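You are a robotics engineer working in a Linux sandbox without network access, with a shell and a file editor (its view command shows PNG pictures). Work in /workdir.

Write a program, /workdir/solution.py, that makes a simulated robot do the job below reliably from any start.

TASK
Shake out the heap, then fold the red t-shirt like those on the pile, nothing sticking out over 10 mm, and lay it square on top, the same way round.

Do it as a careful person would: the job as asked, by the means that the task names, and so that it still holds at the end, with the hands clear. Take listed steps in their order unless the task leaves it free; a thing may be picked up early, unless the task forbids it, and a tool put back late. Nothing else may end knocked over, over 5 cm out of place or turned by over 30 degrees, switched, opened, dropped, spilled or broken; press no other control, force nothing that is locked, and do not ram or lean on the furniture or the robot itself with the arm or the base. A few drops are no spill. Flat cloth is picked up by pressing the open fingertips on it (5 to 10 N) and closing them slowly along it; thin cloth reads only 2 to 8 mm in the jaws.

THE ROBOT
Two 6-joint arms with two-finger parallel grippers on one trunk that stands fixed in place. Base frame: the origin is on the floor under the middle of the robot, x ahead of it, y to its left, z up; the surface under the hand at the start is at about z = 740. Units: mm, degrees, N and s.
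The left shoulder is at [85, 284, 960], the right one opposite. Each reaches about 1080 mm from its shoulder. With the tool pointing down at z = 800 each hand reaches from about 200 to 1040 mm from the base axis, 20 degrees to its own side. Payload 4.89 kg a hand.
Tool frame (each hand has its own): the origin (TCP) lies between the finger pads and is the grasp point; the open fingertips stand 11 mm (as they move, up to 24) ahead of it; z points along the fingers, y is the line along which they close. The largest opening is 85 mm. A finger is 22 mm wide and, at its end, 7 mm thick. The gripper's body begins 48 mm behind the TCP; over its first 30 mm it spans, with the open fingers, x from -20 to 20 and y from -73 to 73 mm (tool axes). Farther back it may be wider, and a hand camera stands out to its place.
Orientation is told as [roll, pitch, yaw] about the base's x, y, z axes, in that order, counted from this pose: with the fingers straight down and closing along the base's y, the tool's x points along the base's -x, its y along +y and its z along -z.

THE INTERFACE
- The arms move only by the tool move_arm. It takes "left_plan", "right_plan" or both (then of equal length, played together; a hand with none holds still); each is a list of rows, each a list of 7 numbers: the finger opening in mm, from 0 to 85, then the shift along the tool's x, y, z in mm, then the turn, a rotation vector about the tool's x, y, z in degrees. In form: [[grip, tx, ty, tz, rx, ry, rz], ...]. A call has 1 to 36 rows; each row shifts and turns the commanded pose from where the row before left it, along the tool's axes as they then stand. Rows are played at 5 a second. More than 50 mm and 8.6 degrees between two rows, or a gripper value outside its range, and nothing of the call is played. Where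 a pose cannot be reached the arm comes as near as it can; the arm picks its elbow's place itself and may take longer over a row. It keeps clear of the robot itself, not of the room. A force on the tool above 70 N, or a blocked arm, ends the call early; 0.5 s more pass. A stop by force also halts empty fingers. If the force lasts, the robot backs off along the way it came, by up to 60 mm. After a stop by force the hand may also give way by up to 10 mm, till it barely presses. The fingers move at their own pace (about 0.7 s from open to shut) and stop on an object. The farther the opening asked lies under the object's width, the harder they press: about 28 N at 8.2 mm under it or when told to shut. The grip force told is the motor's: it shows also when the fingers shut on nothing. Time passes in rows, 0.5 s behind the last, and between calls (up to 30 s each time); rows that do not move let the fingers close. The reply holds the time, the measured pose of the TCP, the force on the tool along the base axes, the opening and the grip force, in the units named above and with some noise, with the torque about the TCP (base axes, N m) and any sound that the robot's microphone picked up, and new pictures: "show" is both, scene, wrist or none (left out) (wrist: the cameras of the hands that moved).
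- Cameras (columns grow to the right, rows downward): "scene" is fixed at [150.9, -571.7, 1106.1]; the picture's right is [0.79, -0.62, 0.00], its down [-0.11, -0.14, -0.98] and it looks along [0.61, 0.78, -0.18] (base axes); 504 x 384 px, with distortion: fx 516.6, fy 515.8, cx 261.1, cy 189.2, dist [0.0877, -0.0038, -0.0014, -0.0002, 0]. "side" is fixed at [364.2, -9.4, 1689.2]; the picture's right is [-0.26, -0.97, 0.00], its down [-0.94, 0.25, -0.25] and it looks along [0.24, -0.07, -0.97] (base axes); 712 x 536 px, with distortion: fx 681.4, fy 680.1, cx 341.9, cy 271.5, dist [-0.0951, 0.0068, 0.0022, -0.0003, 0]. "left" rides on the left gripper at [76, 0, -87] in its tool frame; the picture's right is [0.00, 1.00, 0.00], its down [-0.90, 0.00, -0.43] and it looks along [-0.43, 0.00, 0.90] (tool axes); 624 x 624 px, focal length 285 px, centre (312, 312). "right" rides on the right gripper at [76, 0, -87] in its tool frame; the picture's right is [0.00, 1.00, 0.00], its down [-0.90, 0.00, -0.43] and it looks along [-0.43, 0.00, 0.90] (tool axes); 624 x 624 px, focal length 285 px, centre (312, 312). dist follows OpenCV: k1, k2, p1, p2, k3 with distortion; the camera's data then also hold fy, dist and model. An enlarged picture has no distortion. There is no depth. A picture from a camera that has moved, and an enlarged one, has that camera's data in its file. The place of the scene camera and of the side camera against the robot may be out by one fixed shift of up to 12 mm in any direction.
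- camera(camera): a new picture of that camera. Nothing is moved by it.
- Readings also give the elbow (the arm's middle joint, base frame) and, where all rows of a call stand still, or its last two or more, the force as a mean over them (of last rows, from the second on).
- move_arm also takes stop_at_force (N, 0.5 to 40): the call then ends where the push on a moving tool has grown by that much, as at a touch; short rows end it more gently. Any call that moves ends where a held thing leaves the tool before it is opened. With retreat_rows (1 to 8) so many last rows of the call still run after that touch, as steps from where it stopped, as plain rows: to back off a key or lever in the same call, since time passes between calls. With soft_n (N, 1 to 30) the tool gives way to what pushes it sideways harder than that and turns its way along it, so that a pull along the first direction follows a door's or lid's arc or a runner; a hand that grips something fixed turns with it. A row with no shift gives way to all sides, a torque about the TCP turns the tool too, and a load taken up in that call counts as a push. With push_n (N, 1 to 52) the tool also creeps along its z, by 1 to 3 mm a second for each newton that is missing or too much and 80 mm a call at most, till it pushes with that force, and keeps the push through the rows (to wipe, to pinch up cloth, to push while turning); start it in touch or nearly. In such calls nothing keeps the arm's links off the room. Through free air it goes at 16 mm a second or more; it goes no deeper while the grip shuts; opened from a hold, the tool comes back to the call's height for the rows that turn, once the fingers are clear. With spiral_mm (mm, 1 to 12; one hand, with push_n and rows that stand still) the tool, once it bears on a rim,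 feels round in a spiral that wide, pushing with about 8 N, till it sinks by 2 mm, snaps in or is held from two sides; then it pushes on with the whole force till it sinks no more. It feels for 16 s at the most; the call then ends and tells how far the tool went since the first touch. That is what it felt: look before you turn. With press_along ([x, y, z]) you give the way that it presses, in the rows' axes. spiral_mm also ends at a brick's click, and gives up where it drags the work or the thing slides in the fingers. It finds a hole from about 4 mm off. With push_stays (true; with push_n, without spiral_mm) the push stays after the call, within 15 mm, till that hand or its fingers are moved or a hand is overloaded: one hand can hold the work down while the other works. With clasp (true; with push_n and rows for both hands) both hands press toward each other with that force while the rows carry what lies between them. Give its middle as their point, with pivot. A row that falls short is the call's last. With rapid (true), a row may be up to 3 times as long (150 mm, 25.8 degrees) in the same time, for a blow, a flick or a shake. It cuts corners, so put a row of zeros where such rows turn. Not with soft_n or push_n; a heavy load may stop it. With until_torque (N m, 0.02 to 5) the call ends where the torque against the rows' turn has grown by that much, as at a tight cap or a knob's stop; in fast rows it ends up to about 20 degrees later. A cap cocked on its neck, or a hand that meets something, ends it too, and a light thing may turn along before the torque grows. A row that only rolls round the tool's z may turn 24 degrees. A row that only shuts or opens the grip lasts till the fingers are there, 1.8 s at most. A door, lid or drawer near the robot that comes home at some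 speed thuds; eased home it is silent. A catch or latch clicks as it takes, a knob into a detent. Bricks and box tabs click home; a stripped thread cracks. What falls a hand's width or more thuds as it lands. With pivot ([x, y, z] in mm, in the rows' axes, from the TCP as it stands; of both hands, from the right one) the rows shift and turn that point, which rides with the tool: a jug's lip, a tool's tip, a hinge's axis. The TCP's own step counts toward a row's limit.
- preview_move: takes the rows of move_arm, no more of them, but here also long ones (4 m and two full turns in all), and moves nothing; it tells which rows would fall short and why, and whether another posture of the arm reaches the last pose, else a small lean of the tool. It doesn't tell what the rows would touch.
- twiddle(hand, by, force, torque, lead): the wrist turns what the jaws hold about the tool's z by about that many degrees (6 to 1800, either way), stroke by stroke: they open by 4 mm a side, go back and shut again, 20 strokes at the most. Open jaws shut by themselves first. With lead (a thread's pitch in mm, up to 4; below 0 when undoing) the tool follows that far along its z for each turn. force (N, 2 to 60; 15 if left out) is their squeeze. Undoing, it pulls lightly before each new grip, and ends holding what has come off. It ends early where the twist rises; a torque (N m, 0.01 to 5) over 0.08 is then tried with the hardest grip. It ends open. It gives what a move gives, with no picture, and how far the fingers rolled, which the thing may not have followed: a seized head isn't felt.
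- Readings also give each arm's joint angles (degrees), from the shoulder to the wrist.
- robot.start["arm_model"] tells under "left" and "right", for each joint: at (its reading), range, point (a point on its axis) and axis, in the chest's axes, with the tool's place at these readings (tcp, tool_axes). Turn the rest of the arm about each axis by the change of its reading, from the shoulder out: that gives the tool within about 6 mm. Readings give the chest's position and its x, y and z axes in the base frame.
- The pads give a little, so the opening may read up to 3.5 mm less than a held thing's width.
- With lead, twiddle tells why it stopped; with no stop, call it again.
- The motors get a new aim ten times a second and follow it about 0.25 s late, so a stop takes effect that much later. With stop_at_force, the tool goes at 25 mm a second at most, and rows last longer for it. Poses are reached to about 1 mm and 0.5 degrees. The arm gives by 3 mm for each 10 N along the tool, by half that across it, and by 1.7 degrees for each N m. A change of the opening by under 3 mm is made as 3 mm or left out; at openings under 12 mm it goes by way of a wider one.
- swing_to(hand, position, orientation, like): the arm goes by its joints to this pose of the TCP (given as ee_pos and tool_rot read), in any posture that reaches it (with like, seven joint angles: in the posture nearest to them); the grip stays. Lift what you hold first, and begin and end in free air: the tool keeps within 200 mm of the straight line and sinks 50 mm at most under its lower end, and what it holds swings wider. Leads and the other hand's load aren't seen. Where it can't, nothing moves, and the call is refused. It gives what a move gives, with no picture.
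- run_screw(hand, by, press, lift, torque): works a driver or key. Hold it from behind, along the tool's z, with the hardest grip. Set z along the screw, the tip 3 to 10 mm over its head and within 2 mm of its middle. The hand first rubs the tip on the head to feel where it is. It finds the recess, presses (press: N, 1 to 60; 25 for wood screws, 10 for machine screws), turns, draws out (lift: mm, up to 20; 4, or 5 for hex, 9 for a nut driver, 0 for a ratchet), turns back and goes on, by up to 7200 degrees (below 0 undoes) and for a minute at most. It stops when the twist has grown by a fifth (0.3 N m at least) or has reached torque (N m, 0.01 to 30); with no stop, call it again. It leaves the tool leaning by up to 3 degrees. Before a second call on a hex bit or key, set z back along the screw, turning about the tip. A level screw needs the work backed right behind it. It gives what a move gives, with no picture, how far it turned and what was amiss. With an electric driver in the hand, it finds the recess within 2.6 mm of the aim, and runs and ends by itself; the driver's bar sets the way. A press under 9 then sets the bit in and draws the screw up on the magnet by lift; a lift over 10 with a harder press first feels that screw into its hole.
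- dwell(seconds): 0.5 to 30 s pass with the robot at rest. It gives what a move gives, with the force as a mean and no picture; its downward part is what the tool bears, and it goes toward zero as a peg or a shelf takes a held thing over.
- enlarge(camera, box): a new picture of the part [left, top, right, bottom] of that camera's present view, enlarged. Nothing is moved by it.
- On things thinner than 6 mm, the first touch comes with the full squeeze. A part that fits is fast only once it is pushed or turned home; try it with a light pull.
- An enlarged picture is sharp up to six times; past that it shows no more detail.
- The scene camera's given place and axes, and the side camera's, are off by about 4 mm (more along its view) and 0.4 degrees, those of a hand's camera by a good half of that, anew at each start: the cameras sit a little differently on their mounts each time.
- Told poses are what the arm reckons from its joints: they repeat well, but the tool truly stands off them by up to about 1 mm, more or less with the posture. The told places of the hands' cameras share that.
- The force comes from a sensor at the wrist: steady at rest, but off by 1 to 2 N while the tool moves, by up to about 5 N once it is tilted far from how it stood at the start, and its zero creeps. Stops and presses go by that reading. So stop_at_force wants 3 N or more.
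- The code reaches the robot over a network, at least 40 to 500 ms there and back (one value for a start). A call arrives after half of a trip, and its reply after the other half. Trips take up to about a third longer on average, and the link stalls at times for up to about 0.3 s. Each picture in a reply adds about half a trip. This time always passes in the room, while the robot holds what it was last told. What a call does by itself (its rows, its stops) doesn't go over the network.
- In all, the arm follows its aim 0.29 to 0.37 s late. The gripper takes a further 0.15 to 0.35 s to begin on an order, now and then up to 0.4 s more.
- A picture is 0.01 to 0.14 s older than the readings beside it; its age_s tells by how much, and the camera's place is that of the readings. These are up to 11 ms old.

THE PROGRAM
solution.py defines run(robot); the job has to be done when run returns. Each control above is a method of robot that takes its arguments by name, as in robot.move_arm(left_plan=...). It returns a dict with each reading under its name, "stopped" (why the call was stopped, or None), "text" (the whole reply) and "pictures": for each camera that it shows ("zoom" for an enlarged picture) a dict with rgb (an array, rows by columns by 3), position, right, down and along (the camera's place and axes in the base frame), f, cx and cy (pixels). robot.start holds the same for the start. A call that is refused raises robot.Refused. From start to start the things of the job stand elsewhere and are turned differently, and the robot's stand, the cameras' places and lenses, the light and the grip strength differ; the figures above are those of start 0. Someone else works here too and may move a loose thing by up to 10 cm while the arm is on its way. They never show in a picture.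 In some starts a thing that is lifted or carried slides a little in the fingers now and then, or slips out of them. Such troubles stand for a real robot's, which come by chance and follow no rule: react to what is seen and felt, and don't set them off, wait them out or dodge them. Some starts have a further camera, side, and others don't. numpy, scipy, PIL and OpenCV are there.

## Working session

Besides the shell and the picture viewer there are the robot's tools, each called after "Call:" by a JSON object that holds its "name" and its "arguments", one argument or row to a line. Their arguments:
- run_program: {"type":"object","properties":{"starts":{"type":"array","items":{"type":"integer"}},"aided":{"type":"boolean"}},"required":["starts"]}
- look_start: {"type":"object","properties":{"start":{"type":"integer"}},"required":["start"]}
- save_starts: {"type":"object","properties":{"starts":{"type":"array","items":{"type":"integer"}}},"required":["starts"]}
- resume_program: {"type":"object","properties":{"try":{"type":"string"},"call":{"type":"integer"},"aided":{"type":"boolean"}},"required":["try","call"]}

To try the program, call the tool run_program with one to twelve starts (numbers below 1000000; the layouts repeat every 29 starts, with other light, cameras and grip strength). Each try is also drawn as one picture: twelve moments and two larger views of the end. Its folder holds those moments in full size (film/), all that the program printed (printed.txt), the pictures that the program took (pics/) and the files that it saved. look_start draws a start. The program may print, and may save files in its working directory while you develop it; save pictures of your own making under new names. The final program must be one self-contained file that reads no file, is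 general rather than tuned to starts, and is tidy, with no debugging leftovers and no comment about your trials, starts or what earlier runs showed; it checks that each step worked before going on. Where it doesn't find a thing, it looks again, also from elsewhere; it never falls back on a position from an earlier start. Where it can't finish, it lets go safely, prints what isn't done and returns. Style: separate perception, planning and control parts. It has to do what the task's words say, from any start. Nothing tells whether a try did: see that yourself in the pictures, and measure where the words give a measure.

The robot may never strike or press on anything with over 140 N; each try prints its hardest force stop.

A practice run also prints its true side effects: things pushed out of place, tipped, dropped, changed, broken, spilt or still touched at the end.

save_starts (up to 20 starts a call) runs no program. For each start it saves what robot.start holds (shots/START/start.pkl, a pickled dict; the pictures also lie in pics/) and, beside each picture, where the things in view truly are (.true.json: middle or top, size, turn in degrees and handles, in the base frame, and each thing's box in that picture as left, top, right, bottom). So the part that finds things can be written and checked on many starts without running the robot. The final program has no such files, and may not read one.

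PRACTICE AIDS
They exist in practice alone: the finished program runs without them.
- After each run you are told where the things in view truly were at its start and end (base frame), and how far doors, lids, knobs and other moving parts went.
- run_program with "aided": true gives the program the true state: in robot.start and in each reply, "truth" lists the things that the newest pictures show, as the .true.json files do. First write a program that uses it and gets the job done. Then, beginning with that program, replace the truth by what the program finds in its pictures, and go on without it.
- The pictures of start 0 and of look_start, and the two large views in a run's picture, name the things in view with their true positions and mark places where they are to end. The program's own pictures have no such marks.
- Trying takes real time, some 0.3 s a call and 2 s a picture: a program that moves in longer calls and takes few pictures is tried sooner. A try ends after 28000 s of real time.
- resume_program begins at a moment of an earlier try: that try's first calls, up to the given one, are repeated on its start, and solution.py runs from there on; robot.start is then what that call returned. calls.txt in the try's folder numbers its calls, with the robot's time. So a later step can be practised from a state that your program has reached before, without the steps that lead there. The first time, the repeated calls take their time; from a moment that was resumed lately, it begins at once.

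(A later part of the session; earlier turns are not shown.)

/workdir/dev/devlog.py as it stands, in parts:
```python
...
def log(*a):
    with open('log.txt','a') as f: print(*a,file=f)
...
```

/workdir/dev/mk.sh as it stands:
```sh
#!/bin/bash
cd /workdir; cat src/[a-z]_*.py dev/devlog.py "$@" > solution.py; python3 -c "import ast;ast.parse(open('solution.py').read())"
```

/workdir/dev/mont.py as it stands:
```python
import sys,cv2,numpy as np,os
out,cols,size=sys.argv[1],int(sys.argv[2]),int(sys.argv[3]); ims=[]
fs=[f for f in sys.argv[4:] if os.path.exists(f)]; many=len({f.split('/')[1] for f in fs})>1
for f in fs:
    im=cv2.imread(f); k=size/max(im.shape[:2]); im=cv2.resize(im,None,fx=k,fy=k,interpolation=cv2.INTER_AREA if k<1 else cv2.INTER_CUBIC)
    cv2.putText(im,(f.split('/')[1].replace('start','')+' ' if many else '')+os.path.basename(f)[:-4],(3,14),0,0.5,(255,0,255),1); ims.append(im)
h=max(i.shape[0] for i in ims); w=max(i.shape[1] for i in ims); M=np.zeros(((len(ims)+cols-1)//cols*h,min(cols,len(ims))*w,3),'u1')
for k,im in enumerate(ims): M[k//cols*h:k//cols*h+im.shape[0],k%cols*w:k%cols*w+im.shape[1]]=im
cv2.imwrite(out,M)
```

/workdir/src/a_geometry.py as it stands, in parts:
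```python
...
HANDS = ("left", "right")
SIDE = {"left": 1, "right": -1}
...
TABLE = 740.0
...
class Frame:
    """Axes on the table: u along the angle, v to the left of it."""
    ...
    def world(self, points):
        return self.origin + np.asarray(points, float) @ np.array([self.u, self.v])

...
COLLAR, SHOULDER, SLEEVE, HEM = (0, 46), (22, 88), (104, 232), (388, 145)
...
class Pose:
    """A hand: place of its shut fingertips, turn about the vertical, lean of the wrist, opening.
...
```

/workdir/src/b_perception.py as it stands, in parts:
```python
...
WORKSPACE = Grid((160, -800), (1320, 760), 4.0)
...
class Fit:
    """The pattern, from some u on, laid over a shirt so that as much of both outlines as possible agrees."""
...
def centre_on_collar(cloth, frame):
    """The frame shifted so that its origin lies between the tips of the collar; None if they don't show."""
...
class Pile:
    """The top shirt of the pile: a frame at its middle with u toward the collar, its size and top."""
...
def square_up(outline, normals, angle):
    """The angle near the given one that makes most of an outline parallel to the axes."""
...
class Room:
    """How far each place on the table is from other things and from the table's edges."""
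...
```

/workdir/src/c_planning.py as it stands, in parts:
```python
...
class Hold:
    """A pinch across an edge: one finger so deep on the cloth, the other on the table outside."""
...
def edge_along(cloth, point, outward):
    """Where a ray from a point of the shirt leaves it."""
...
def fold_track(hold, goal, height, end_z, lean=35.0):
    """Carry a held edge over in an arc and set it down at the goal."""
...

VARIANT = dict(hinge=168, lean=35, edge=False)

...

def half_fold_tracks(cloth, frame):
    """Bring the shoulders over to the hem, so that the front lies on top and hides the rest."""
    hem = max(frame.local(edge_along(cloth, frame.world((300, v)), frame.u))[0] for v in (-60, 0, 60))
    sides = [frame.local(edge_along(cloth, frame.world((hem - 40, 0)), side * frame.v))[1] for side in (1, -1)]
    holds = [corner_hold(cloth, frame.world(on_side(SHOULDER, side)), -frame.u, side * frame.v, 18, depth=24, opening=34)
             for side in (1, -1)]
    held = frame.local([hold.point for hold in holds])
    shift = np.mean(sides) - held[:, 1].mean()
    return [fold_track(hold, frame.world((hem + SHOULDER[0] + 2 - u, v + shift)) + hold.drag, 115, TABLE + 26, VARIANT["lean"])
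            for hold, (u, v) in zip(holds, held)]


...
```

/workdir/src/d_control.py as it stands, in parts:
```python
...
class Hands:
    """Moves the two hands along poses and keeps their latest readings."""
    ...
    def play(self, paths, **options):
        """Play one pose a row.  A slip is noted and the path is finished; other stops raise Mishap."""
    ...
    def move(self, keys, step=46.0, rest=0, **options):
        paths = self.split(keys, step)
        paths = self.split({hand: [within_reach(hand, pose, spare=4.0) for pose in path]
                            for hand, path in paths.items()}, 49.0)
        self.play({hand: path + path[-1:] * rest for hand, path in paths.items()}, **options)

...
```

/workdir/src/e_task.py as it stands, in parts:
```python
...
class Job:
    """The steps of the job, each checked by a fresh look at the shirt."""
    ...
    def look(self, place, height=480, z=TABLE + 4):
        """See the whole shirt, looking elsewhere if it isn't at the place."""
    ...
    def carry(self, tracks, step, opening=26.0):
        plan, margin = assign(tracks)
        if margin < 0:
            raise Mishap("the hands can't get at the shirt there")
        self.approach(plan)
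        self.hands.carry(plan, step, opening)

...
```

View /workdir/pics/m1.png

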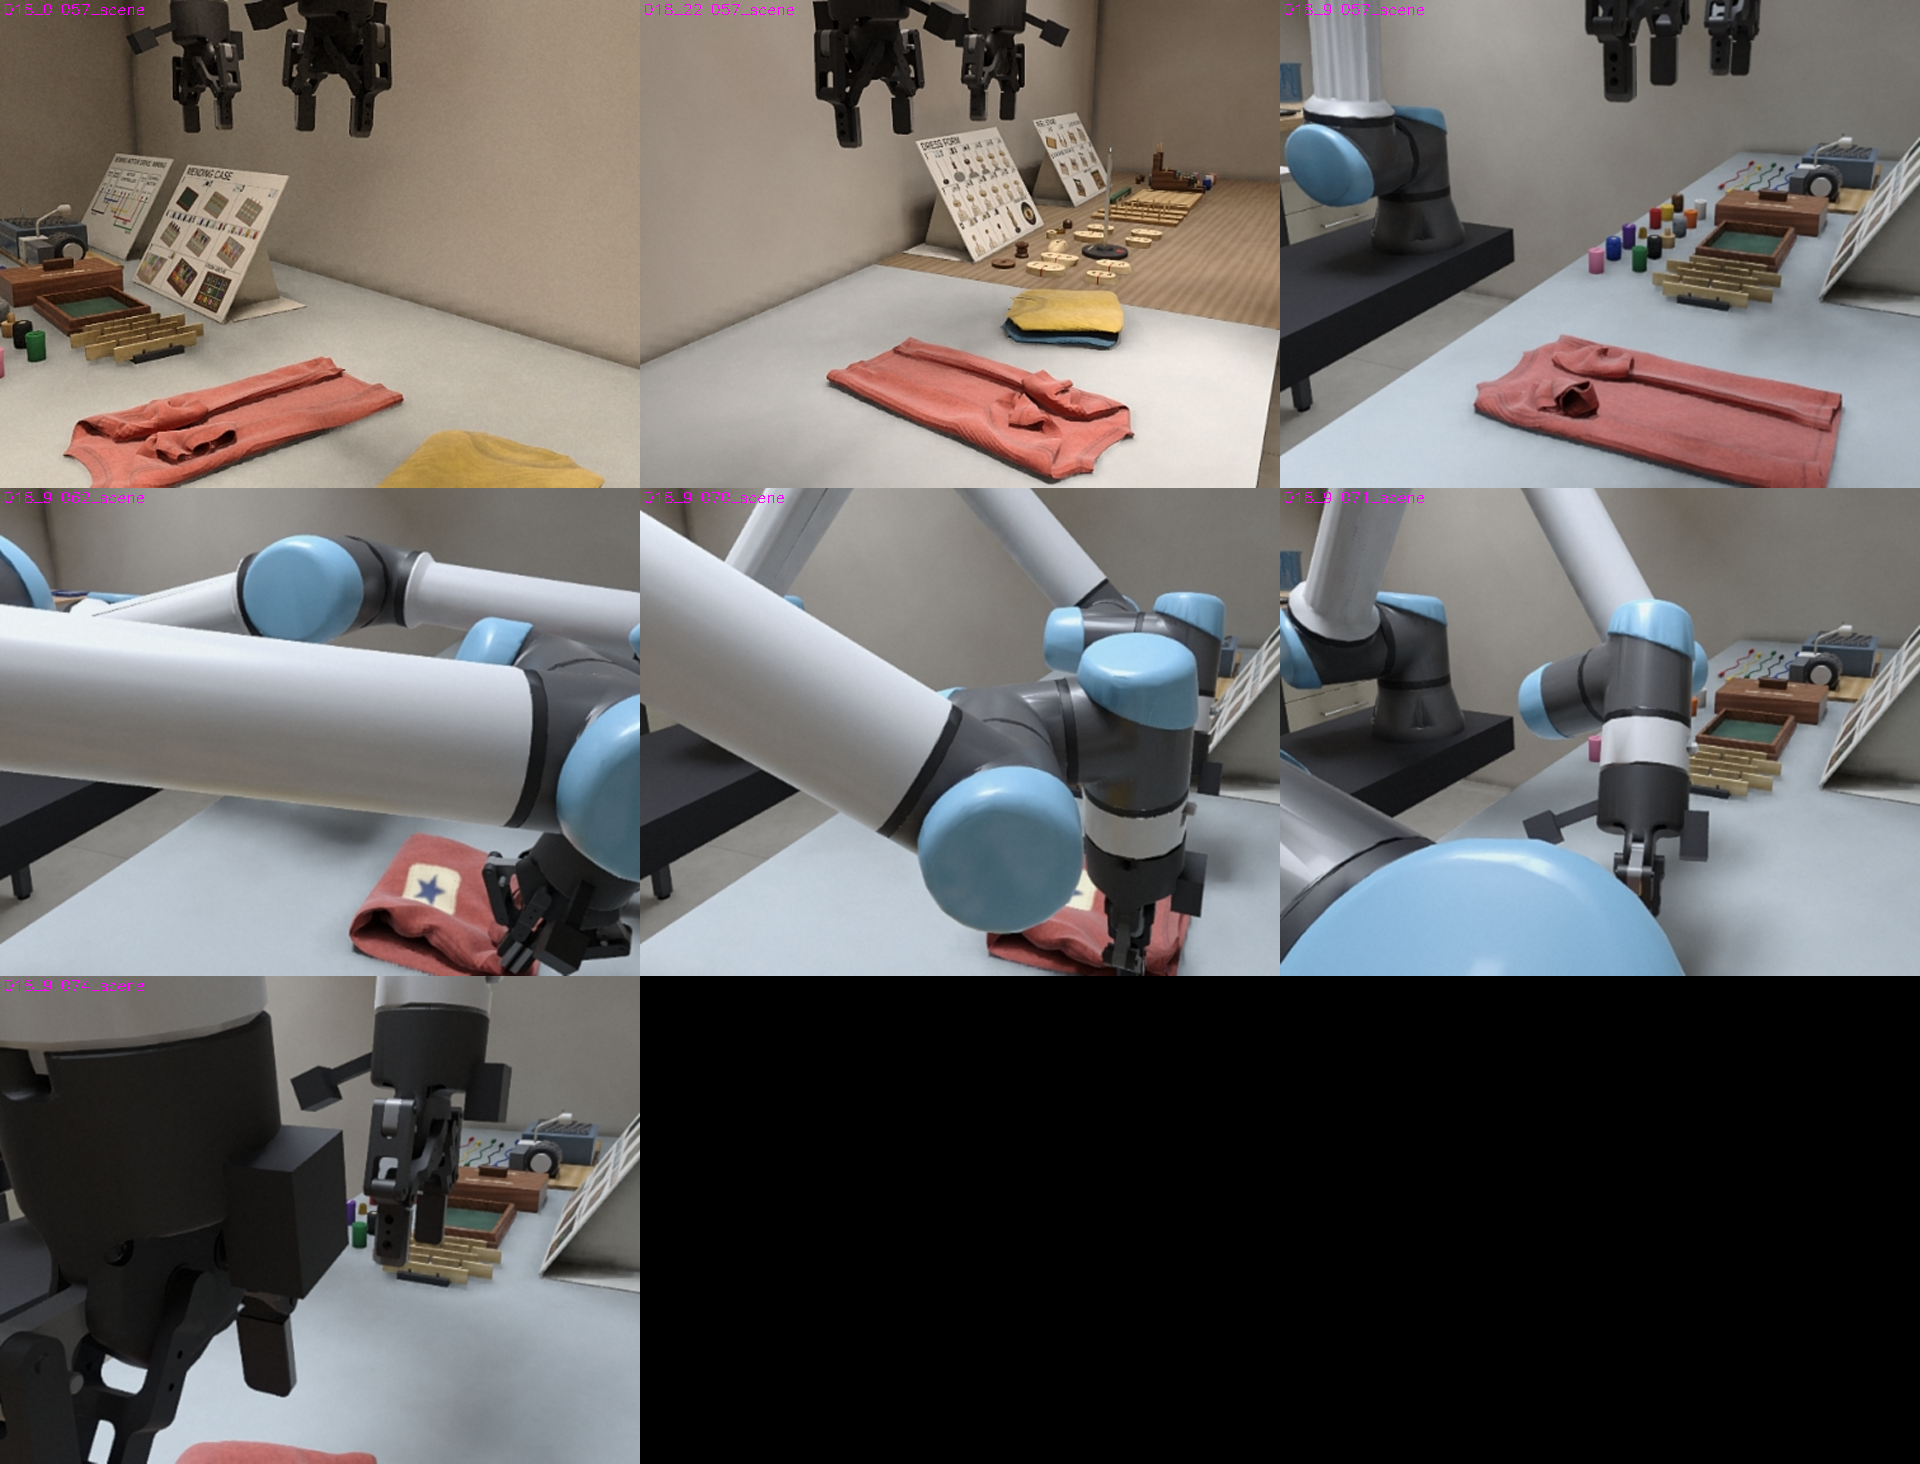

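```bash
cd /workdir; python3 dev/mont.py pics/m1.png 4 480 runs/018_start0/v03.png runs/018_start0/pics/03[567]_scene.png runs/018_start22/v03.png runs/018_start22/pics/03[567]_scene.png runs/018_start9/v03.png runs/018_start9/pics/03[567]_scene.png; cat runs/018_start0/calls.txt | cut -c1-110 | sed -n 25,45p
```

```text
25 80.2 s move_arm
26 81.8 s move_arm
27 83.4 s move_arm
28 86.7 s move_arm
29 89.2 s move_arm
30 94.3 s move_arm
31 96.6 s move_arm
32 100.2 s move_arm
33 104.6 s move_arm
34 106.2 s move_arm
35 107.8 s move_arm
36 109.5 s move_arm
37 112.7 s move_arm
38 115.0 s move_arm
39 117.7 s move_arm
40 121.8 s move_arm
41 123.5 s move_arm
42 125.1 s move_arm
43 126.9 s move_arm
44 130.2 s move_arm
45 132.5 s move_arm
```

View /workdir/pics/m1.png

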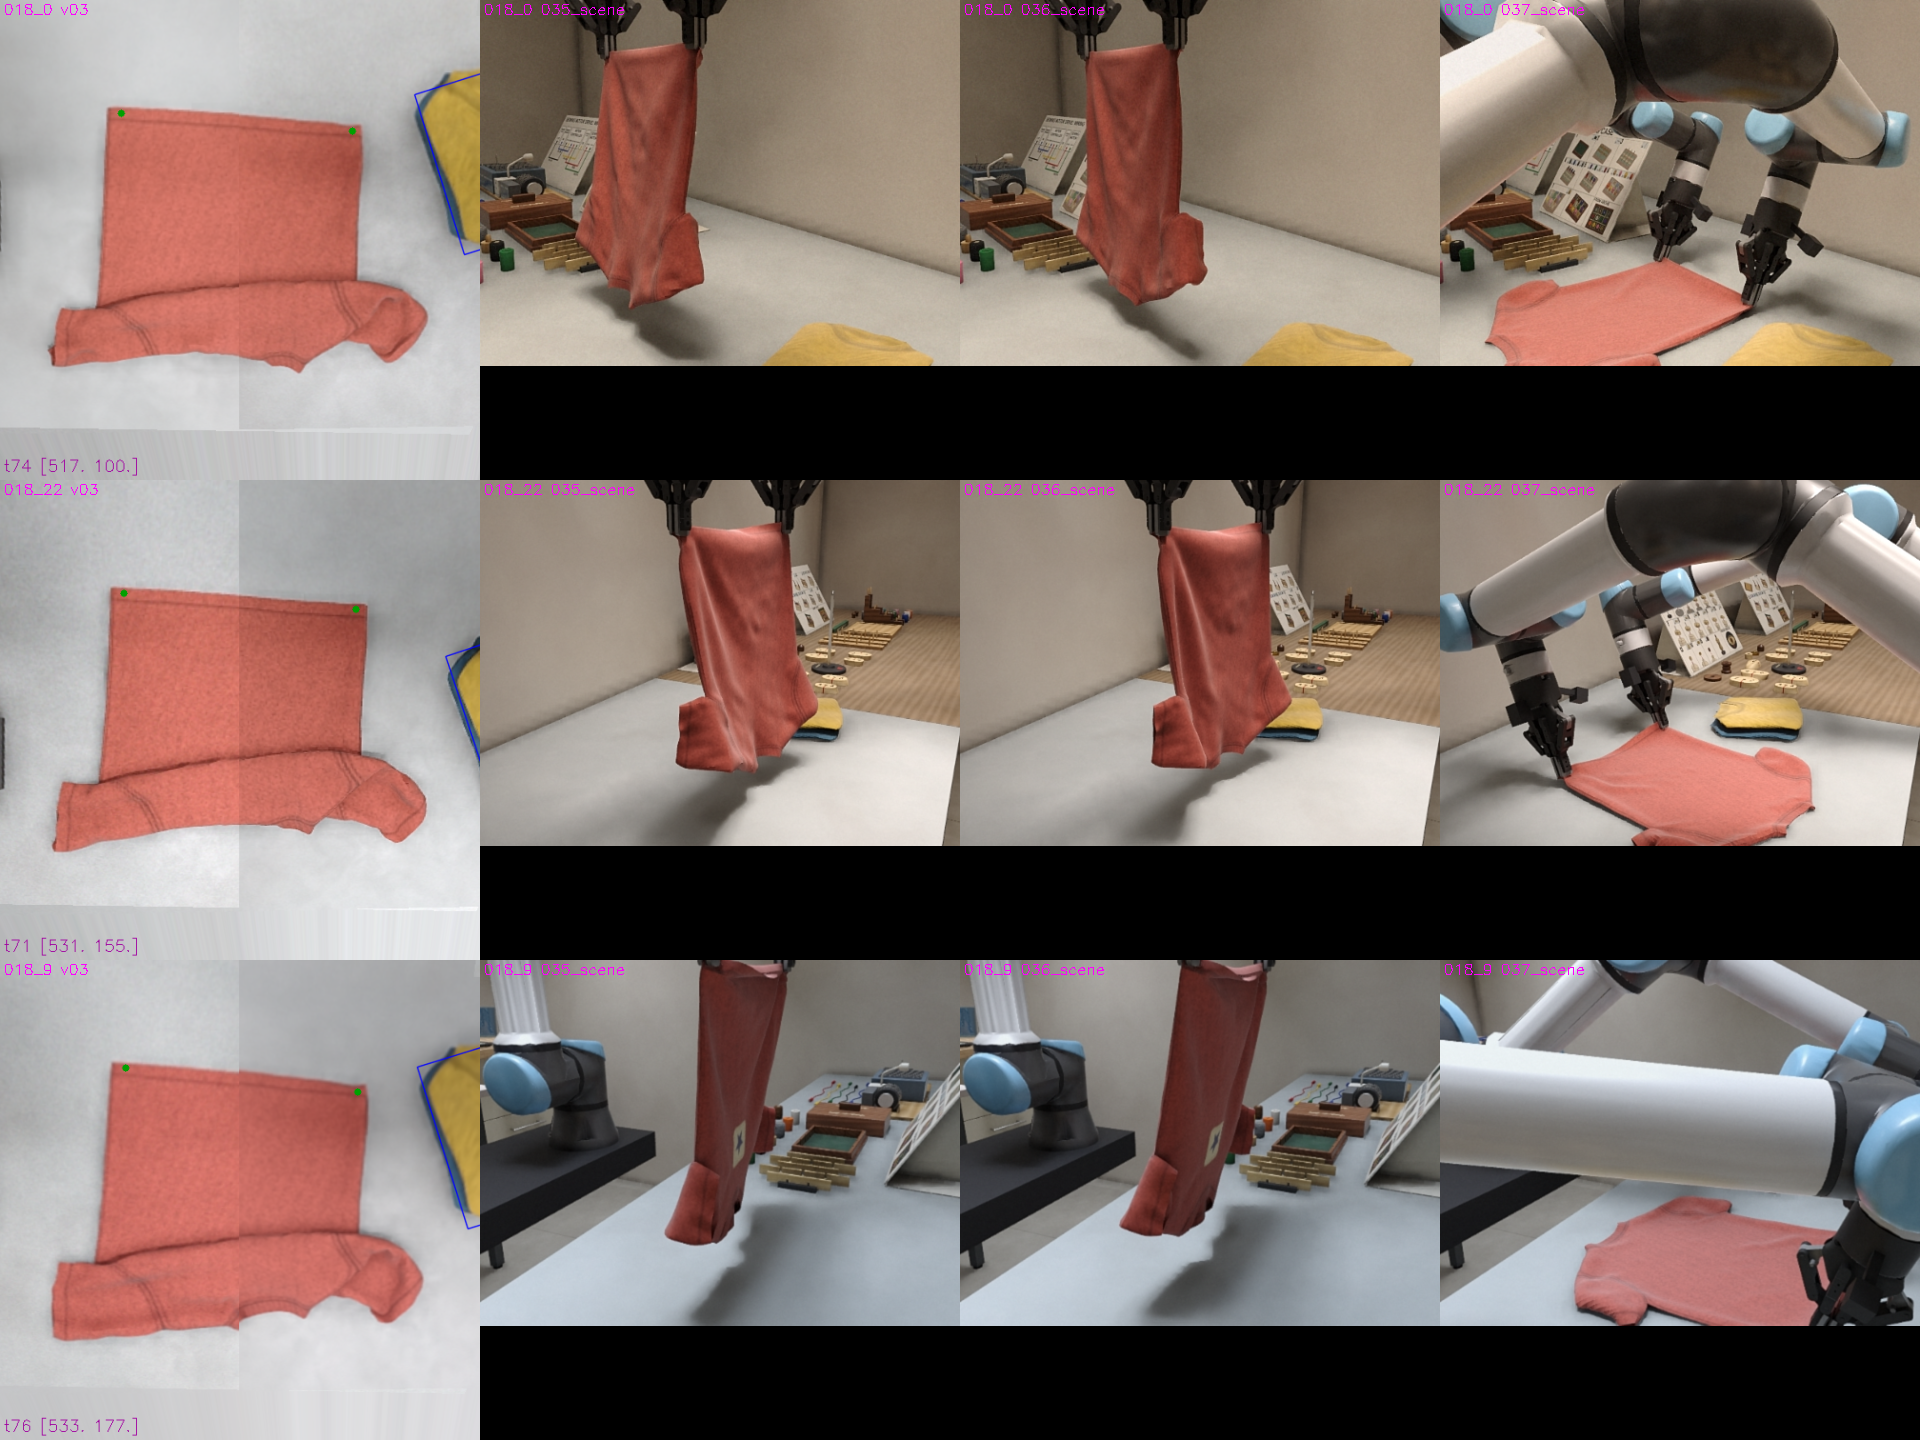

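```bash
cd /workdir; sed -n 24,33p runs/018_start9/calls.txt; grep -n "SPREAD" runs/018_start9/log.txt
cat > dev/e11.py <<'E'
def run(robot):
    h=Hands(robot); h.grip={k:0.0 for k in HANDS}
    P={k:h.pose(k) for k in HANDS}; mid=(P['left'].tip[1]+P['right'].tip[1])/2; END=760
    def pose(k,back,z,lean=0,half=130.5,yaw=0): return Pose(np.array([END-back,mid+SIDE[k]*half,TABLE+z]),90+SIDE[k]*yaw,(lean,0.0))
    def go(keys,step=42,**o): h.move({k:[pose(k,*a) for a in keys] for k in HANDS},step,**o)
    def snap(name):
        im=robot.camera(camera='scene')['pictures']['scene']['rgb']; cv2.imwrite(name+'.png',im[...,::-1])
    up=[(120,200),(260,420)]
    tail=[(45,48,12),(0,16,25)]
    # steep
    go([(440,385),(395,345),(230,180)]); snap('a0'); go([(120,100),(45,48,12),(0,16,25)]); snap('a1'); go(up)
    # leaning back
    go([(430,385),(385,340),(310,200)]); snap('b0'); go([(190,160),(100,90),(45,48,12),(0,16,25)]); snap('b1'); go(up)
    # flip first
    go([(120,385),(260,300),(420,170)]); snap('c0'); go([(400,300),(450,385)]); snap('c1'); go([(301,301)]+tail); snap('c2'); go(up)
    # fast
    go([(460,390)],rest=3)
    h.play({k:[pose(k,*a) for a in [(400,385),(290,330),(170,240),(70,130),(10,50),(0,25)]] for k in HANDS},rapid=True); snap('d1')
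E
bash dev/mk.sh dev/e11.py
```

```text
24 81.7 s move_arm
25 83.4 s move_arm
26 85.0 s move_arm
27 86.8 s move_arm
28 90.0 s move_arm
29 92.8 s move_arm
30 99.0 s move_arm
31 101.7 s move_arm
32 105.5 s move_arm
33 111.0 s move_arm
8:SPREAD 1  (['left'], Frame(origin=array([800.,  96.]), angle=0))
19:SPREAD 2 opposed (['left', 'right'], Frame(origin=array([416., 192.]), angle=180))
30:SPREAD 2  (['left', 'right'], Frame(origin=array([736., 192.]), angle=0))
```

Call:
{"name": "resume_program", "arguments": {
  "try": "018_start9",
  "call": 29
}}

```text
start 9: the program ran to its end; ended at 140 s after 20 calls; force stops 0; side effects: mended tee is still touched; picture: runs/019_start9/film.png
truly, at the start (base frame, mm): patched red t-shirt middle [677.0, 174.0, 763.0], its own corners (two of the hem, then the upper outer ends) [[599.0, 127.0, 742.0], [685.0, 94.0, 755.0], [758.0, 108.0, 751.0], [612.0, 259.0, 741.0]], the middle of its top edge [790.0, 176.0, 755.0], 24% lying open; short divider middle [545.0, 483.0, 757.0], turned -180.0 degrees; long divider middle [545.0, 518.0, 757.0], turned -180.0 degrees; folded yellow t-shirt middle [617.0, -132.0, 770.0], turned -73.0 degrees; short divider middle [545.0, 553.0, 757.0], turned -180.0 degrees; divider holder middle [545.0, 553.0, 746.0], turned -90.0 degrees; folded blue t-shirt middle [620.0, -122.0, 750.0], turned -76.0 degrees; long divider middle [545.0, 588.0, 757.0], turned -180.0 degrees; short divider middle [545.0, 623.0, 757.0], turned -180.0 degrees; green button tube middle [398.0, 587.0, 762.0], turned -90.0 degrees; pink chalk shaker middle [332.0, 550.0, 760.0], turned -90.0 degrees; blue darning wool middle [332.0, 625.0, 761.0], turned -90.0 degrees
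truly, at the end (base frame, mm): patched red t-shirt middle [592.0, 192.0, 746.0], its own corners (two of the hem, then the upper outer ends) [[759.0, 341.0, 762.0], [760.0, 61.0, 769.0], [526.0, 20.0, 741.0], [507.0, 355.0, 741.0]], the middle of its top edge [417.0, 185.0, 742.0], 89% lying open; folded blue t-shirt middle [620.0, -122.0, 750.0], turned -76.0 degrees; folded yellow t-shirt middle [617.0, -132.0, 770.0], turned -73.0 degrees; short divider middle [545.0, 483.0, 757.0], turned -180.0 degrees; long divider middle [545.0, 518.0, 757.0], turned -180.0 degrees; short divider middle [545.0, 553.0, 757.0], turned -180.0 degrees; divider holder middle [545.0, 553.0, 746.0], turned -90.0 degrees; long divider middle [545.0, 588.0, 757.0], turned -180.0 degrees; short divider middle [545.0, 623.0, 757.0], turned -180.0 degrees; green button tube middle [398.0, 587.0, 762.0], turned -90.0 degrees
```

```bash
cd /workdir; python3 dev/mont.py pics/m1.png 3 600 runs/019_start9/{a0,a1,b0,b1,c0,c1,c2,d1}.png
```

```text
(no output)
```

View /workdir/pics/m1.png

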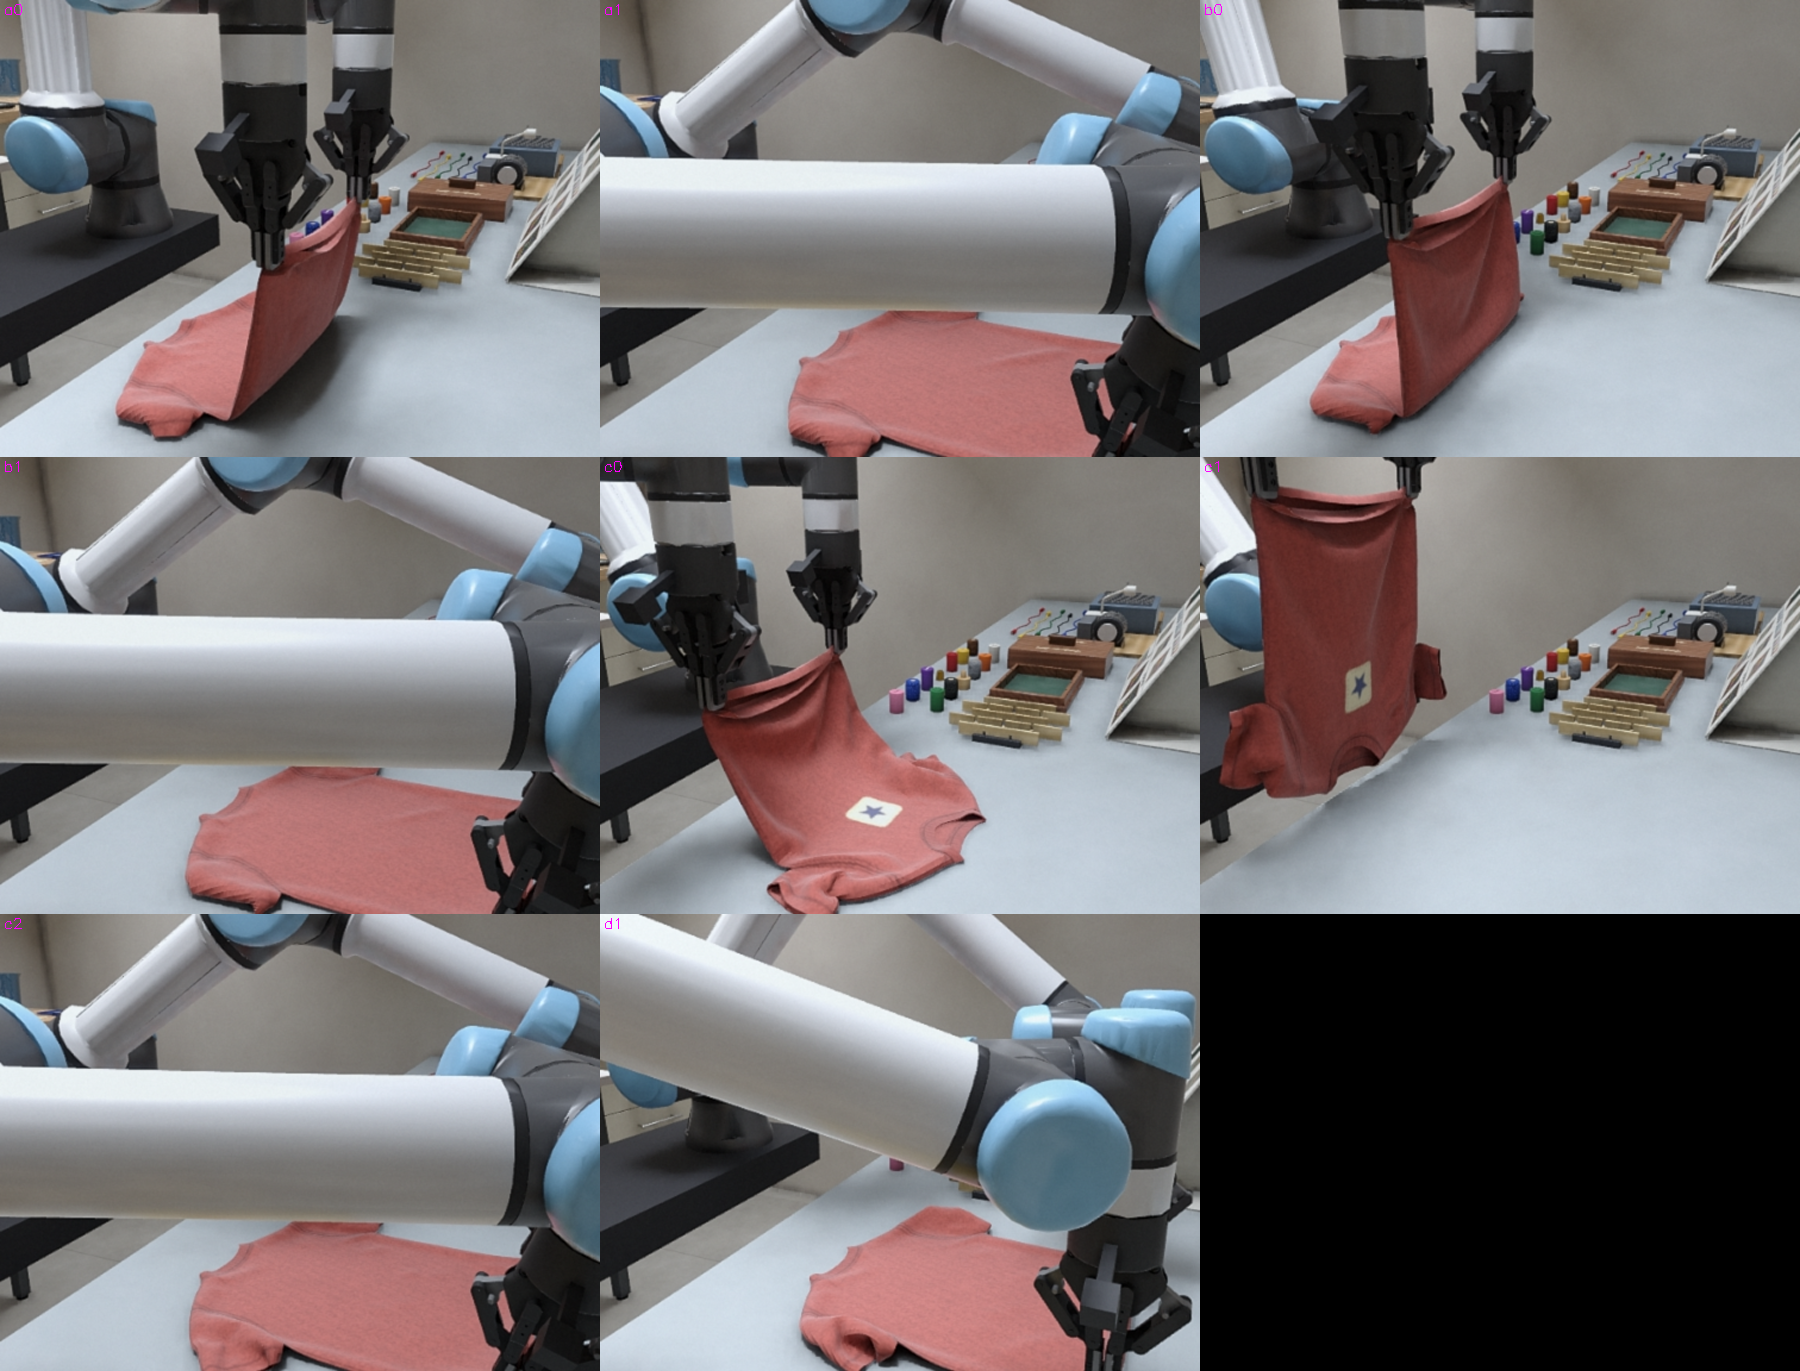

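```bash
cd /workdir; python3 - <<'E'
import re
p='src/c_planning.py'; s=open(p).read()
a=s.index('VARIANT = dict'); b=s.index('def half_fold_tracks')
s=s[:a]+'''VARIANT = dict(hinge=135, height=50, lean=35)


def side_fold_tracks(cloth, frame, side, half_width):
    """Fold one side onto the back by its shoulder and hem; the sleeve trails and unrolls.

    The hem end is made narrower, as it will lie under the other half.
    """
    outward = side * frame.v
    hem = frame.local(edge_along(cloth, frame.world((300, side * 110)), frame.u))[0]
    holds = [Hold(frame.world((58, side * (VARIANT["hinge"] + 14))), -outward, 28, 28),
             Hold(edge_along(cloth, frame.world((hem - 16, 0)), outward), -outward, 19, 28)]
    tracks = []
    for hold, fold, z, height in zip(holds, (half_width + 1, half_width - 8), (TABLE + 19, TABLE + 17), (VARIANT["height"], 45)):
        radius = side * frame.local(hold.point)[1] - fold
        goal = hold.point + hold.drag - (2 * radius - 5) * outward
        tracks.append(fold_track(hold, goal, height, z, VARIANT["lean"]))
    return tracks


def sleeve_track(cloth, frame, side, half_width):
    """Carry the tip of a sleeve that sticks out of a folded side across the back."""
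    local = frame.local(cloth.outline)
    tip = cloth.outline[np.argmax(side * local[:, 1] - 1000 * (local[:, 0] > 220))]
    hold = Hold(tip, -side * frame.v, 22, 32)
    goal = frame.world((SLEEVE[0] + 8, side * (2 * half_width + 7 - SLEEVE[1] + hold.depth)))
    return fold_track(hold, goal, 50, TABLE + 20)


'''+s[b:]
open(p,'w').write(s)
E
cat > dev/resume.py <<'E'
def resumed(robot, place, pile=None):
    job=Job(robot)
    job.room=Room(WORKSPACE.xy[...,0]>290)
    job.pile=pile or Pile(Frame(np.array([616.,-135.]),17.1),189,173,782)
    if place is not None: job.look(np.array(place,float))
    return job
def snap(job,name):
    im=job.hands.robot.camera(camera='scene')['pictures']['scene']['rgb']; cv2.imwrite(name+'.png',im[...,::-1])
def widths(job,f):
    P=f.local(job.cloth.outline)
    for sd in (1,-1): log('WIDTH',[int((sd*P[abs(P[:,0]-u)<4,1]).max()) for u in (28,45,70,100,130,160,200,240,280,320,360)],P[:,0].max().round())
E
cat > dev/e11.py <<'E'
def run(robot):
    job=resumed(robot,(560,190)); frame=Fit(job.cloth).frame
    for side,var in ((1,dict(hinge=135,height=50)),(-1,dict(hinge=122,height=72))):
        VARIANT.update(var)
        frame=centre_on_collar(job.cloth,frame)
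        job.carry(side_fold_tracks(job.cloth,frame,side,88.5),25,22)
        job.look(frame.world((190,0)),450); frame=centre_on_collar(job.cloth,frame); widths(job,frame); snap(job,'s%d_a'%side)
        try: job.carry([sleeve_track(job.cloth,frame,side,88.5)],30,22)
        except Missed as m: log(m)
        job.look(frame.world((190,0)),450); frame=centre_on_collar(job.cloth,frame); widths(job,frame); snap(job,'s%d_b'%side)
E
bash dev/mk.sh dev/resume.py dev/e11.py
```

```text
(no output)
```

Call:
{"name": "resume_program", "arguments": {
  "try": "018_start9",
  "call": 32
}}

```text
start 9: the program ran to its end; ended at 192 s after 33 calls; force stops 0; side effects: none; picture: runs/020_start9/film.png
truly, at the start (base frame, mm): patched red t-shirt middle [677.0, 174.0, 763.0], its own corners (two of the hem, then the upper outer ends) [[599.0, 127.0, 742.0], [685.0, 94.0, 755.0], [758.0, 108.0, 751.0], [612.0, 259.0, 741.0]], the middle of its top edge [790.0, 176.0, 755.0], 24% lying open; short divider middle [545.0, 483.0, 757.0], turned -180.0 degrees; long divider middle [545.0, 518.0, 757.0], turned -180.0 degrees; folded yellow t-shirt middle [617.0, -132.0, 770.0], turned -73.0 degrees; short divider middle [545.0, 553.0, 757.0], turned -180.0 degrees; divider holder middle [545.0, 553.0, 746.0], turned -90.0 degrees; folded blue t-shirt middle [620.0, -122.0, 750.0], turned -76.0 degrees; long divider middle [545.0, 588.0, 757.0], turned -180.0 degrees; short divider middle [545.0, 623.0, 757.0], turned -180.0 degrees; green button tube middle [398.0, 587.0, 762.0], turned -90.0 degrees; pink chalk shaker middle [332.0, 550.0, 760.0], turned -90.0 degrees; blue darning wool middle [332.0, 625.0, 761.0], turned -90.0 degrees
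truly, at the end (base frame, mm): patched red t-shirt middle [557.0, 178.0, 748.0], its own corners (two of the hem, then the upper outer ends) [[749.0, 202.0, 758.0], [755.0, 109.0, 752.0], [466.0, 177.0, 770.0], [485.0, 156.0, 754.0]], the middle of its top edge [382.0, 171.0, 742.0], 52% lying open; folded yellow t-shirt middle [617.0, -132.0, 770.0], turned -73.0 degrees; folded blue t-shirt middle [620.0, -122.0, 750.0], turned -76.0 degrees; short divider middle [545.0, 483.0, 757.0], turned -180.0 degrees; long divider middle [545.0, 518.0, 757.0], turned -180.0 degrees; short divider middle [545.0, 553.0, 757.0], turned -180.0 degrees; divider holder middle [545.0, 553.0, 746.0], turned -90.0 degrees
solution.py:248: RuntimeWarning: overflow encountered in multiply
  return self.step * np.where(mask, inside - 0.5, 0.5 - outside)
```

```bash
cd /workdir; R=runs/020_start9; grep -E "WIDTH|MISS|shut|move 1 " $R/log.txt | cut -c1-200; python3 dev/mont.py pics/m1.png 4 480 $R/v0{2,3,4,5}.png $R/s1_a.png $R/s1_b.png $R/s-1_a.png $R/s-1_b.png
```

```text
  move 1 t 121.9 real 118  r [426, 316, 742] 0 [0, 0] e1 w3.6 [-1.0, -0.8, 7.2] l [739, 326, 743] 0 [0, 0] e1 w2.3 [-0.6, -1.3, 7.6]
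WIDTH [92, 92, 112, 122, 127, 107, 91, 91, 91, 90, 88] 393.0
WIDTH [111, 141, 178, 181, 183, 184, 137, 135, 135, 134, 135] 393.0
  move 1 t 140.2 real 33  l [487, 309, 744] 0 [0, 0] e1 w2.3 [-0.6, -0.9, 6.6]
WIDTH [83, 82, 83, 83, 84, 87, 87, 88, 89, 89, 87] 393.0
WIDTH [111, 141, 178, 181, 182, 184, 137, 135, 134, 134, 134] 393.0
  move 1 t 163.2 real 121  r [429, 66, 742] 0 [0, 0] e1 w2.0 [-0.2, 1.5, 8.6] l [739, 60, 744] 0 [0, 0] e2 w1.3 [-0.7, 1.1, 6.8]
WIDTH [84, 84, 84, 85, 88, 90, 91, 92, 93, 93, 91] 391.0
WIDTH [89, 97, 127, 137, 134, 127, 100, 100, 98, 96, 94] 391.0
  move 1 t 181.6 real 22  l [477, 39, 745] 0 [0, 0] e1 w2.9 [-0.6, 1.0, 9.9]
WIDTH [83, 83, 85, 86, 88, 90, 92, 93, 94, 93, 92] 391.0
WIDTH [65, 67, 70, 72, 73, 74, 76, 76, 77, 84, 89] 391.0
```

View /workdir/pics/m1.png

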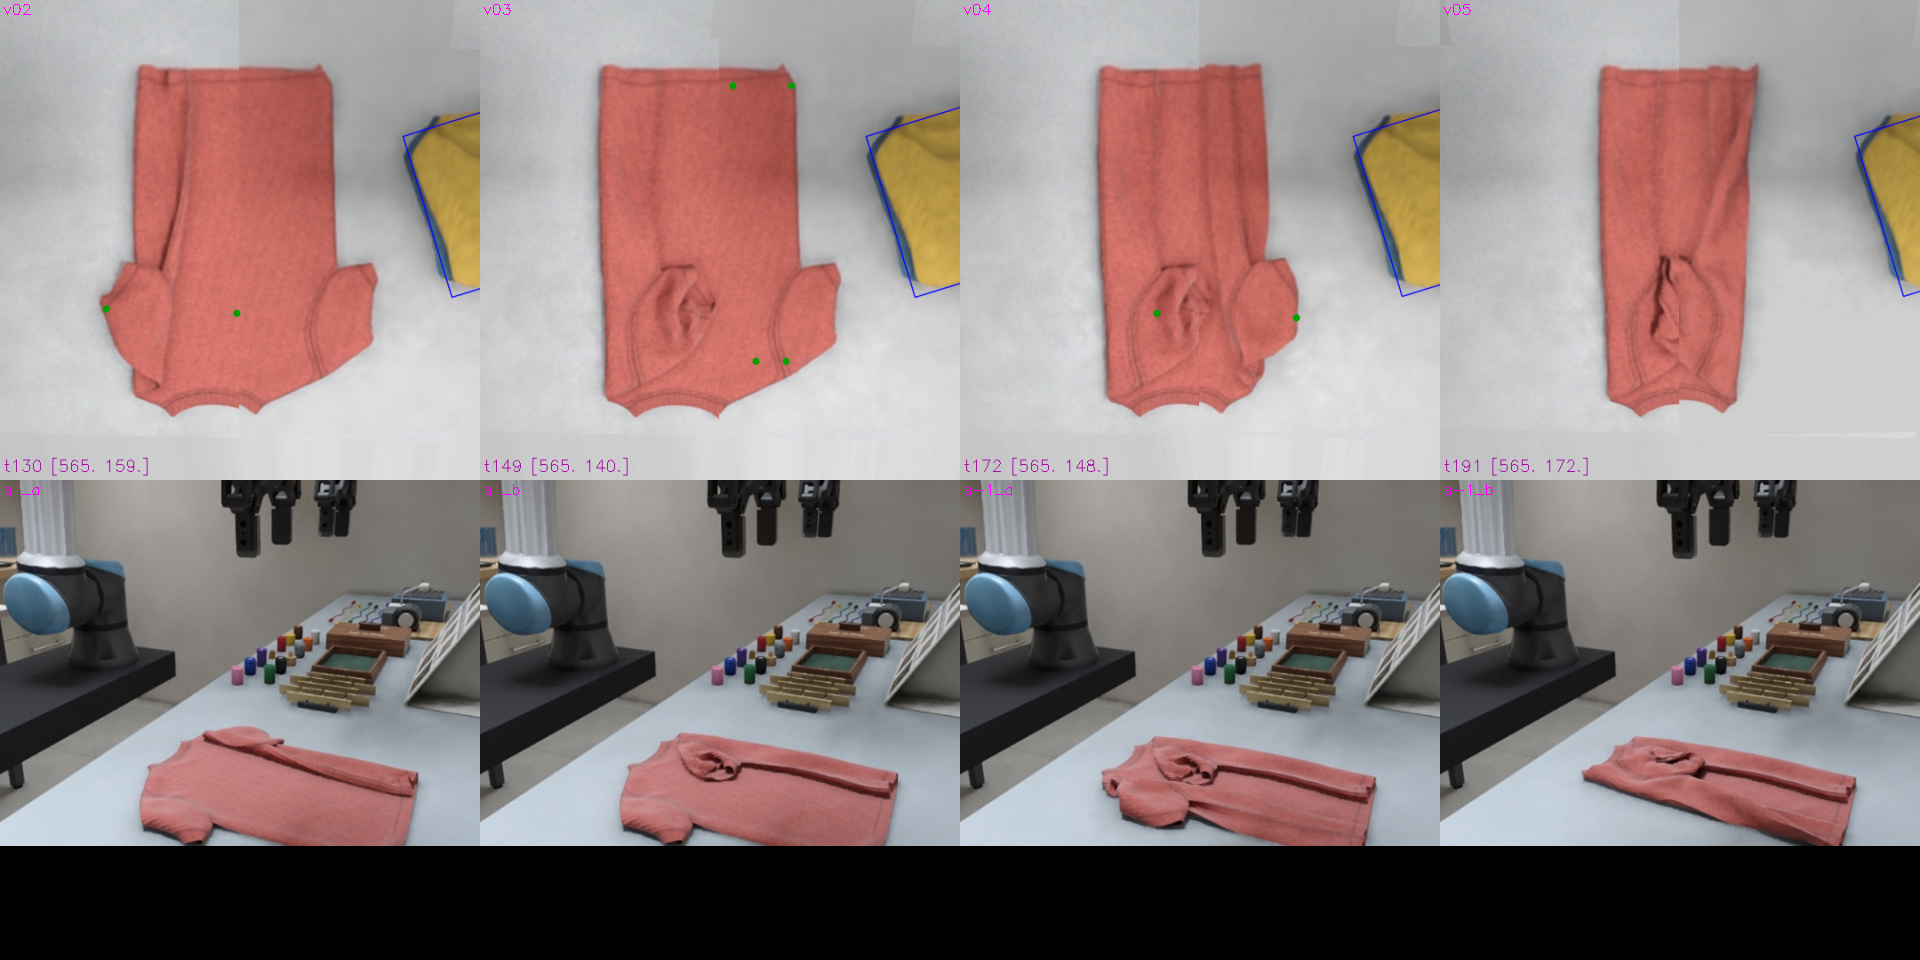

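```bash
cd /workdir; python3 - <<'E'
p='src/c_planning.py'; s=open(p).read()
a=s.index('def sleeve_track'); b=s.index('def half_fold_tracks')
open('dev/sleeve_track.txt','w').write(s[a:b])
s=s[:a]+s[b:]
s=s.replace('frame.world((58, side * (VARIANT["hinge"] + 14)))','frame.world((VARIANT["u"], side * (VARIANT["hinge"] + 14)))')
s=s.replace('18, depth=24, opening=34)','17, depth=29, opening=39)')
open(p,'w').write(s)
E
cat > dev/e11.py <<'E'
def run(robot):
    job=resumed(robot,(560,190)); frame=Fit(job.cloth).frame
    for side,var in ((1,dict(u=66,hinge=160,height=55)),(-1,dict(u=60,hinge=151,height=55))):
        VARIANT.update(var)
        frame=centre_on_collar(job.cloth,frame)
        job.carry(side_fold_tracks(job.cloth,frame,side,86),25,22)
        job.look(frame.world((190,0)),450); frame=centre_on_collar(job.cloth,frame); widths(job,frame); snap(job,'s%d_a'%side)
    job.carry(half_fold_tracks(job.cloth, frame), 35, 26)
    job.look(frame.world((290, 0)), 330, TABLE + 14); snap(job,'h')
    log('PACKET',square_up(job.cloth.outline,job.cloth.normals,frame.angle))
E
bash dev/mk.sh dev/resume.py dev/e11.py
```

```text
(no output)
```

Call:
{"name": "resume_program", "arguments": {
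  "try": "018_start9",
  "call": 32,
  "aided": true
}}

```text
start 9: the program ran to its end; ended at 174 s after 25 calls; force stops 0; side effects: none; picture: runs/021_start9/film.png
truly, at the start (base frame, mm): patched red t-shirt middle [677.0, 174.0, 763.0], its own corners (two of the hem, then the upper outer ends) [[599.0, 127.0, 742.0], [685.0, 94.0, 755.0], [758.0, 108.0, 751.0], [612.0, 259.0, 741.0]], the middle of its top edge [790.0, 176.0, 755.0], 24% lying open; short divider middle [545.0, 483.0, 757.0], turned -180.0 degrees; long divider middle [545.0, 518.0, 757.0], turned -180.0 degrees; folded yellow t-shirt middle [617.0, -132.0, 770.0], turned -73.0 degrees; short divider middle [545.0, 553.0, 757.0], turned -180.0 degrees; divider holder middle [545.0, 553.0, 746.0], turned -90.0 degrees; folded blue t-shirt middle [620.0, -122.0, 750.0], turned -76.0 degrees; long divider middle [545.0, 588.0, 757.0], turned -180.0 degrees; short divider middle [545.0, 623.0, 757.0], turned -180.0 degrees; green button tube middle [398.0, 587.0, 762.0], turned -90.0 degrees; pink chalk shaker middle [332.0, 550.0, 760.0], turned -90.0 degrees; blue darning wool middle [332.0, 625.0, 761.0], turned -90.0 degrees
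truly, at the end (base frame, mm): patched red t-shirt middle [663.0, 170.0, 753.0], its own corners (two of the hem, then the upper outer ends) [[753.0, 201.0, 752.0], [757.0, 131.0, 753.0], [666.0, 52.0, 750.0], [674.0, 230.0, 749.0]], the middle of its top edge [751.0, 171.0, 751.0], 30% lying open; folded yellow t-shirt middle [617.0, -132.0, 770.0], turned -73.0 degrees; folded blue t-shirt middle [620.0, -122.0, 750.0], turned -76.0 degrees; short divider middle [545.0, 483.0, 757.0], turned -180.0 degrees; long divider middle [545.0, 518.0, 757.0], turned -180.0 degrees; short divider middle [545.0, 553.0, 757.0], turned -180.0 degrees; divider holder middle [545.0, 553.0, 746.0], turned -90.0 degrees; long divider middle [545.0, 588.0, 757.0], turned -180.0 degrees; short divider middle [545.0, 623.0, 757.0], turned -180.0 degrees
solution.py:248: RuntimeWarning: overflow encountered in multiply
  return self.step * np.where(mask, inside - 0.5, 0.5 - outside)
```

```bash
cd /workdir; R=runs/021_start9; grep -E "WIDTH|MISS|shut|move 1 |PACKET" $R/log.txt | cut -c1-200; grep -B1 "^LOOK" $R/log.txt | grep TRUE; python3 dev/mont.py pics/m1.png 3 600 $R/v0{2,3,4}.png $R/s1_a.png $R/s-1_a.png $R/h.png
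```

```text
  move 1 t 122.0 real 63  r [433, 342, 743] 0 [0, 0] e1 w5.9 [-0.2, 0.1, 7.1] l [740, 326, 743] 0 [0, 0] e1 w2.3 [-0.5, -1.4, 7.2]
WIDTH [92, 92, 91, 90, 89, 90, 91, 91, 91, 90, 87] 390.0
WIDTH [111, 142, 177, 180, 181, 183, 136, 134, 133, 132, 133] 390.0
  move 1 t 144.3 real 115  r [433, 36, 742] 0 [0, 0] e1 w3.2 [-0.7, 2.2, 7.8] l [742, 60, 743] 0 [0, 0] e1 w2.0 [-0.2, 0.9, 7.7]
WIDTH [93, 93, 91, 90, 89, 89, 89, 89, 89, 88, 85] 391.0
WIDTH [86, 91, 93, 94, 94, 91, 93, 92, 91, 90, 90] 391.0
  move 1 t 162.6 real 31  l [403, 252, 744] -90 [0, 0] e2 w3.2 [-1.6, -0.3, 10.4] r [400, 105, 744] 90 [0, 0] e2 w2.0 [0.0, 0.6, 9.5]
PACKET (Frame(origin=array([669.80329847, 155.64862346]), angle=np.float64(3.0311986061849967)), array([186.15088469, 214.38858976]))
  TRUE {'centre': [555.0, 188.0, 744.0], 'own_corners': [[750.0, 338.0, 742.0], [748.0, 59.0, 749.0], [459.0, 43.0, 742.0], [465.0, 322.0, 741.0]], 'neck': [379.0, 182.0, 742.0], 'lies_open': 0.94, 'top_z': 760.0}
  TRUE {'centre': [558.0, 173.0, 746.0], 'own_corners': [[752.0, 216.0, 750.0], [753.0, 70.0, 749.0], [466.0, 46.0, 741.0], [458.0, 246.0, 756.0]], 'neck': [383.0, 187.0, 742.0], 'lies_open': 0.73, 'top_z': 774.0}
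  TRUE {'centre': [561.0, 178.0, 748.0], 'own_corners': [[755.0, 204.0, 750.0], [756.0, 131.0, 754.0], [455.0, 102.0, 750.0], [462.0, 237.0, 756.0]], 'neck': [388.0, 177.0, 742.0], 'lies_open': 0.58, 'top_z': 776.0}
  TRUE {'centre': [663.0, 170.0, 753.0], 'own_corners': [[753.0, 201.0, 752.0], [757.0, 131.0, 753.0], [666.0, 52.0, 750.0], [674.0, 230.0, 749.0]], 'neck': [751.0, 171.0, 751.0], 'lies_open': 0.3, 'top_z': 782.0}
```

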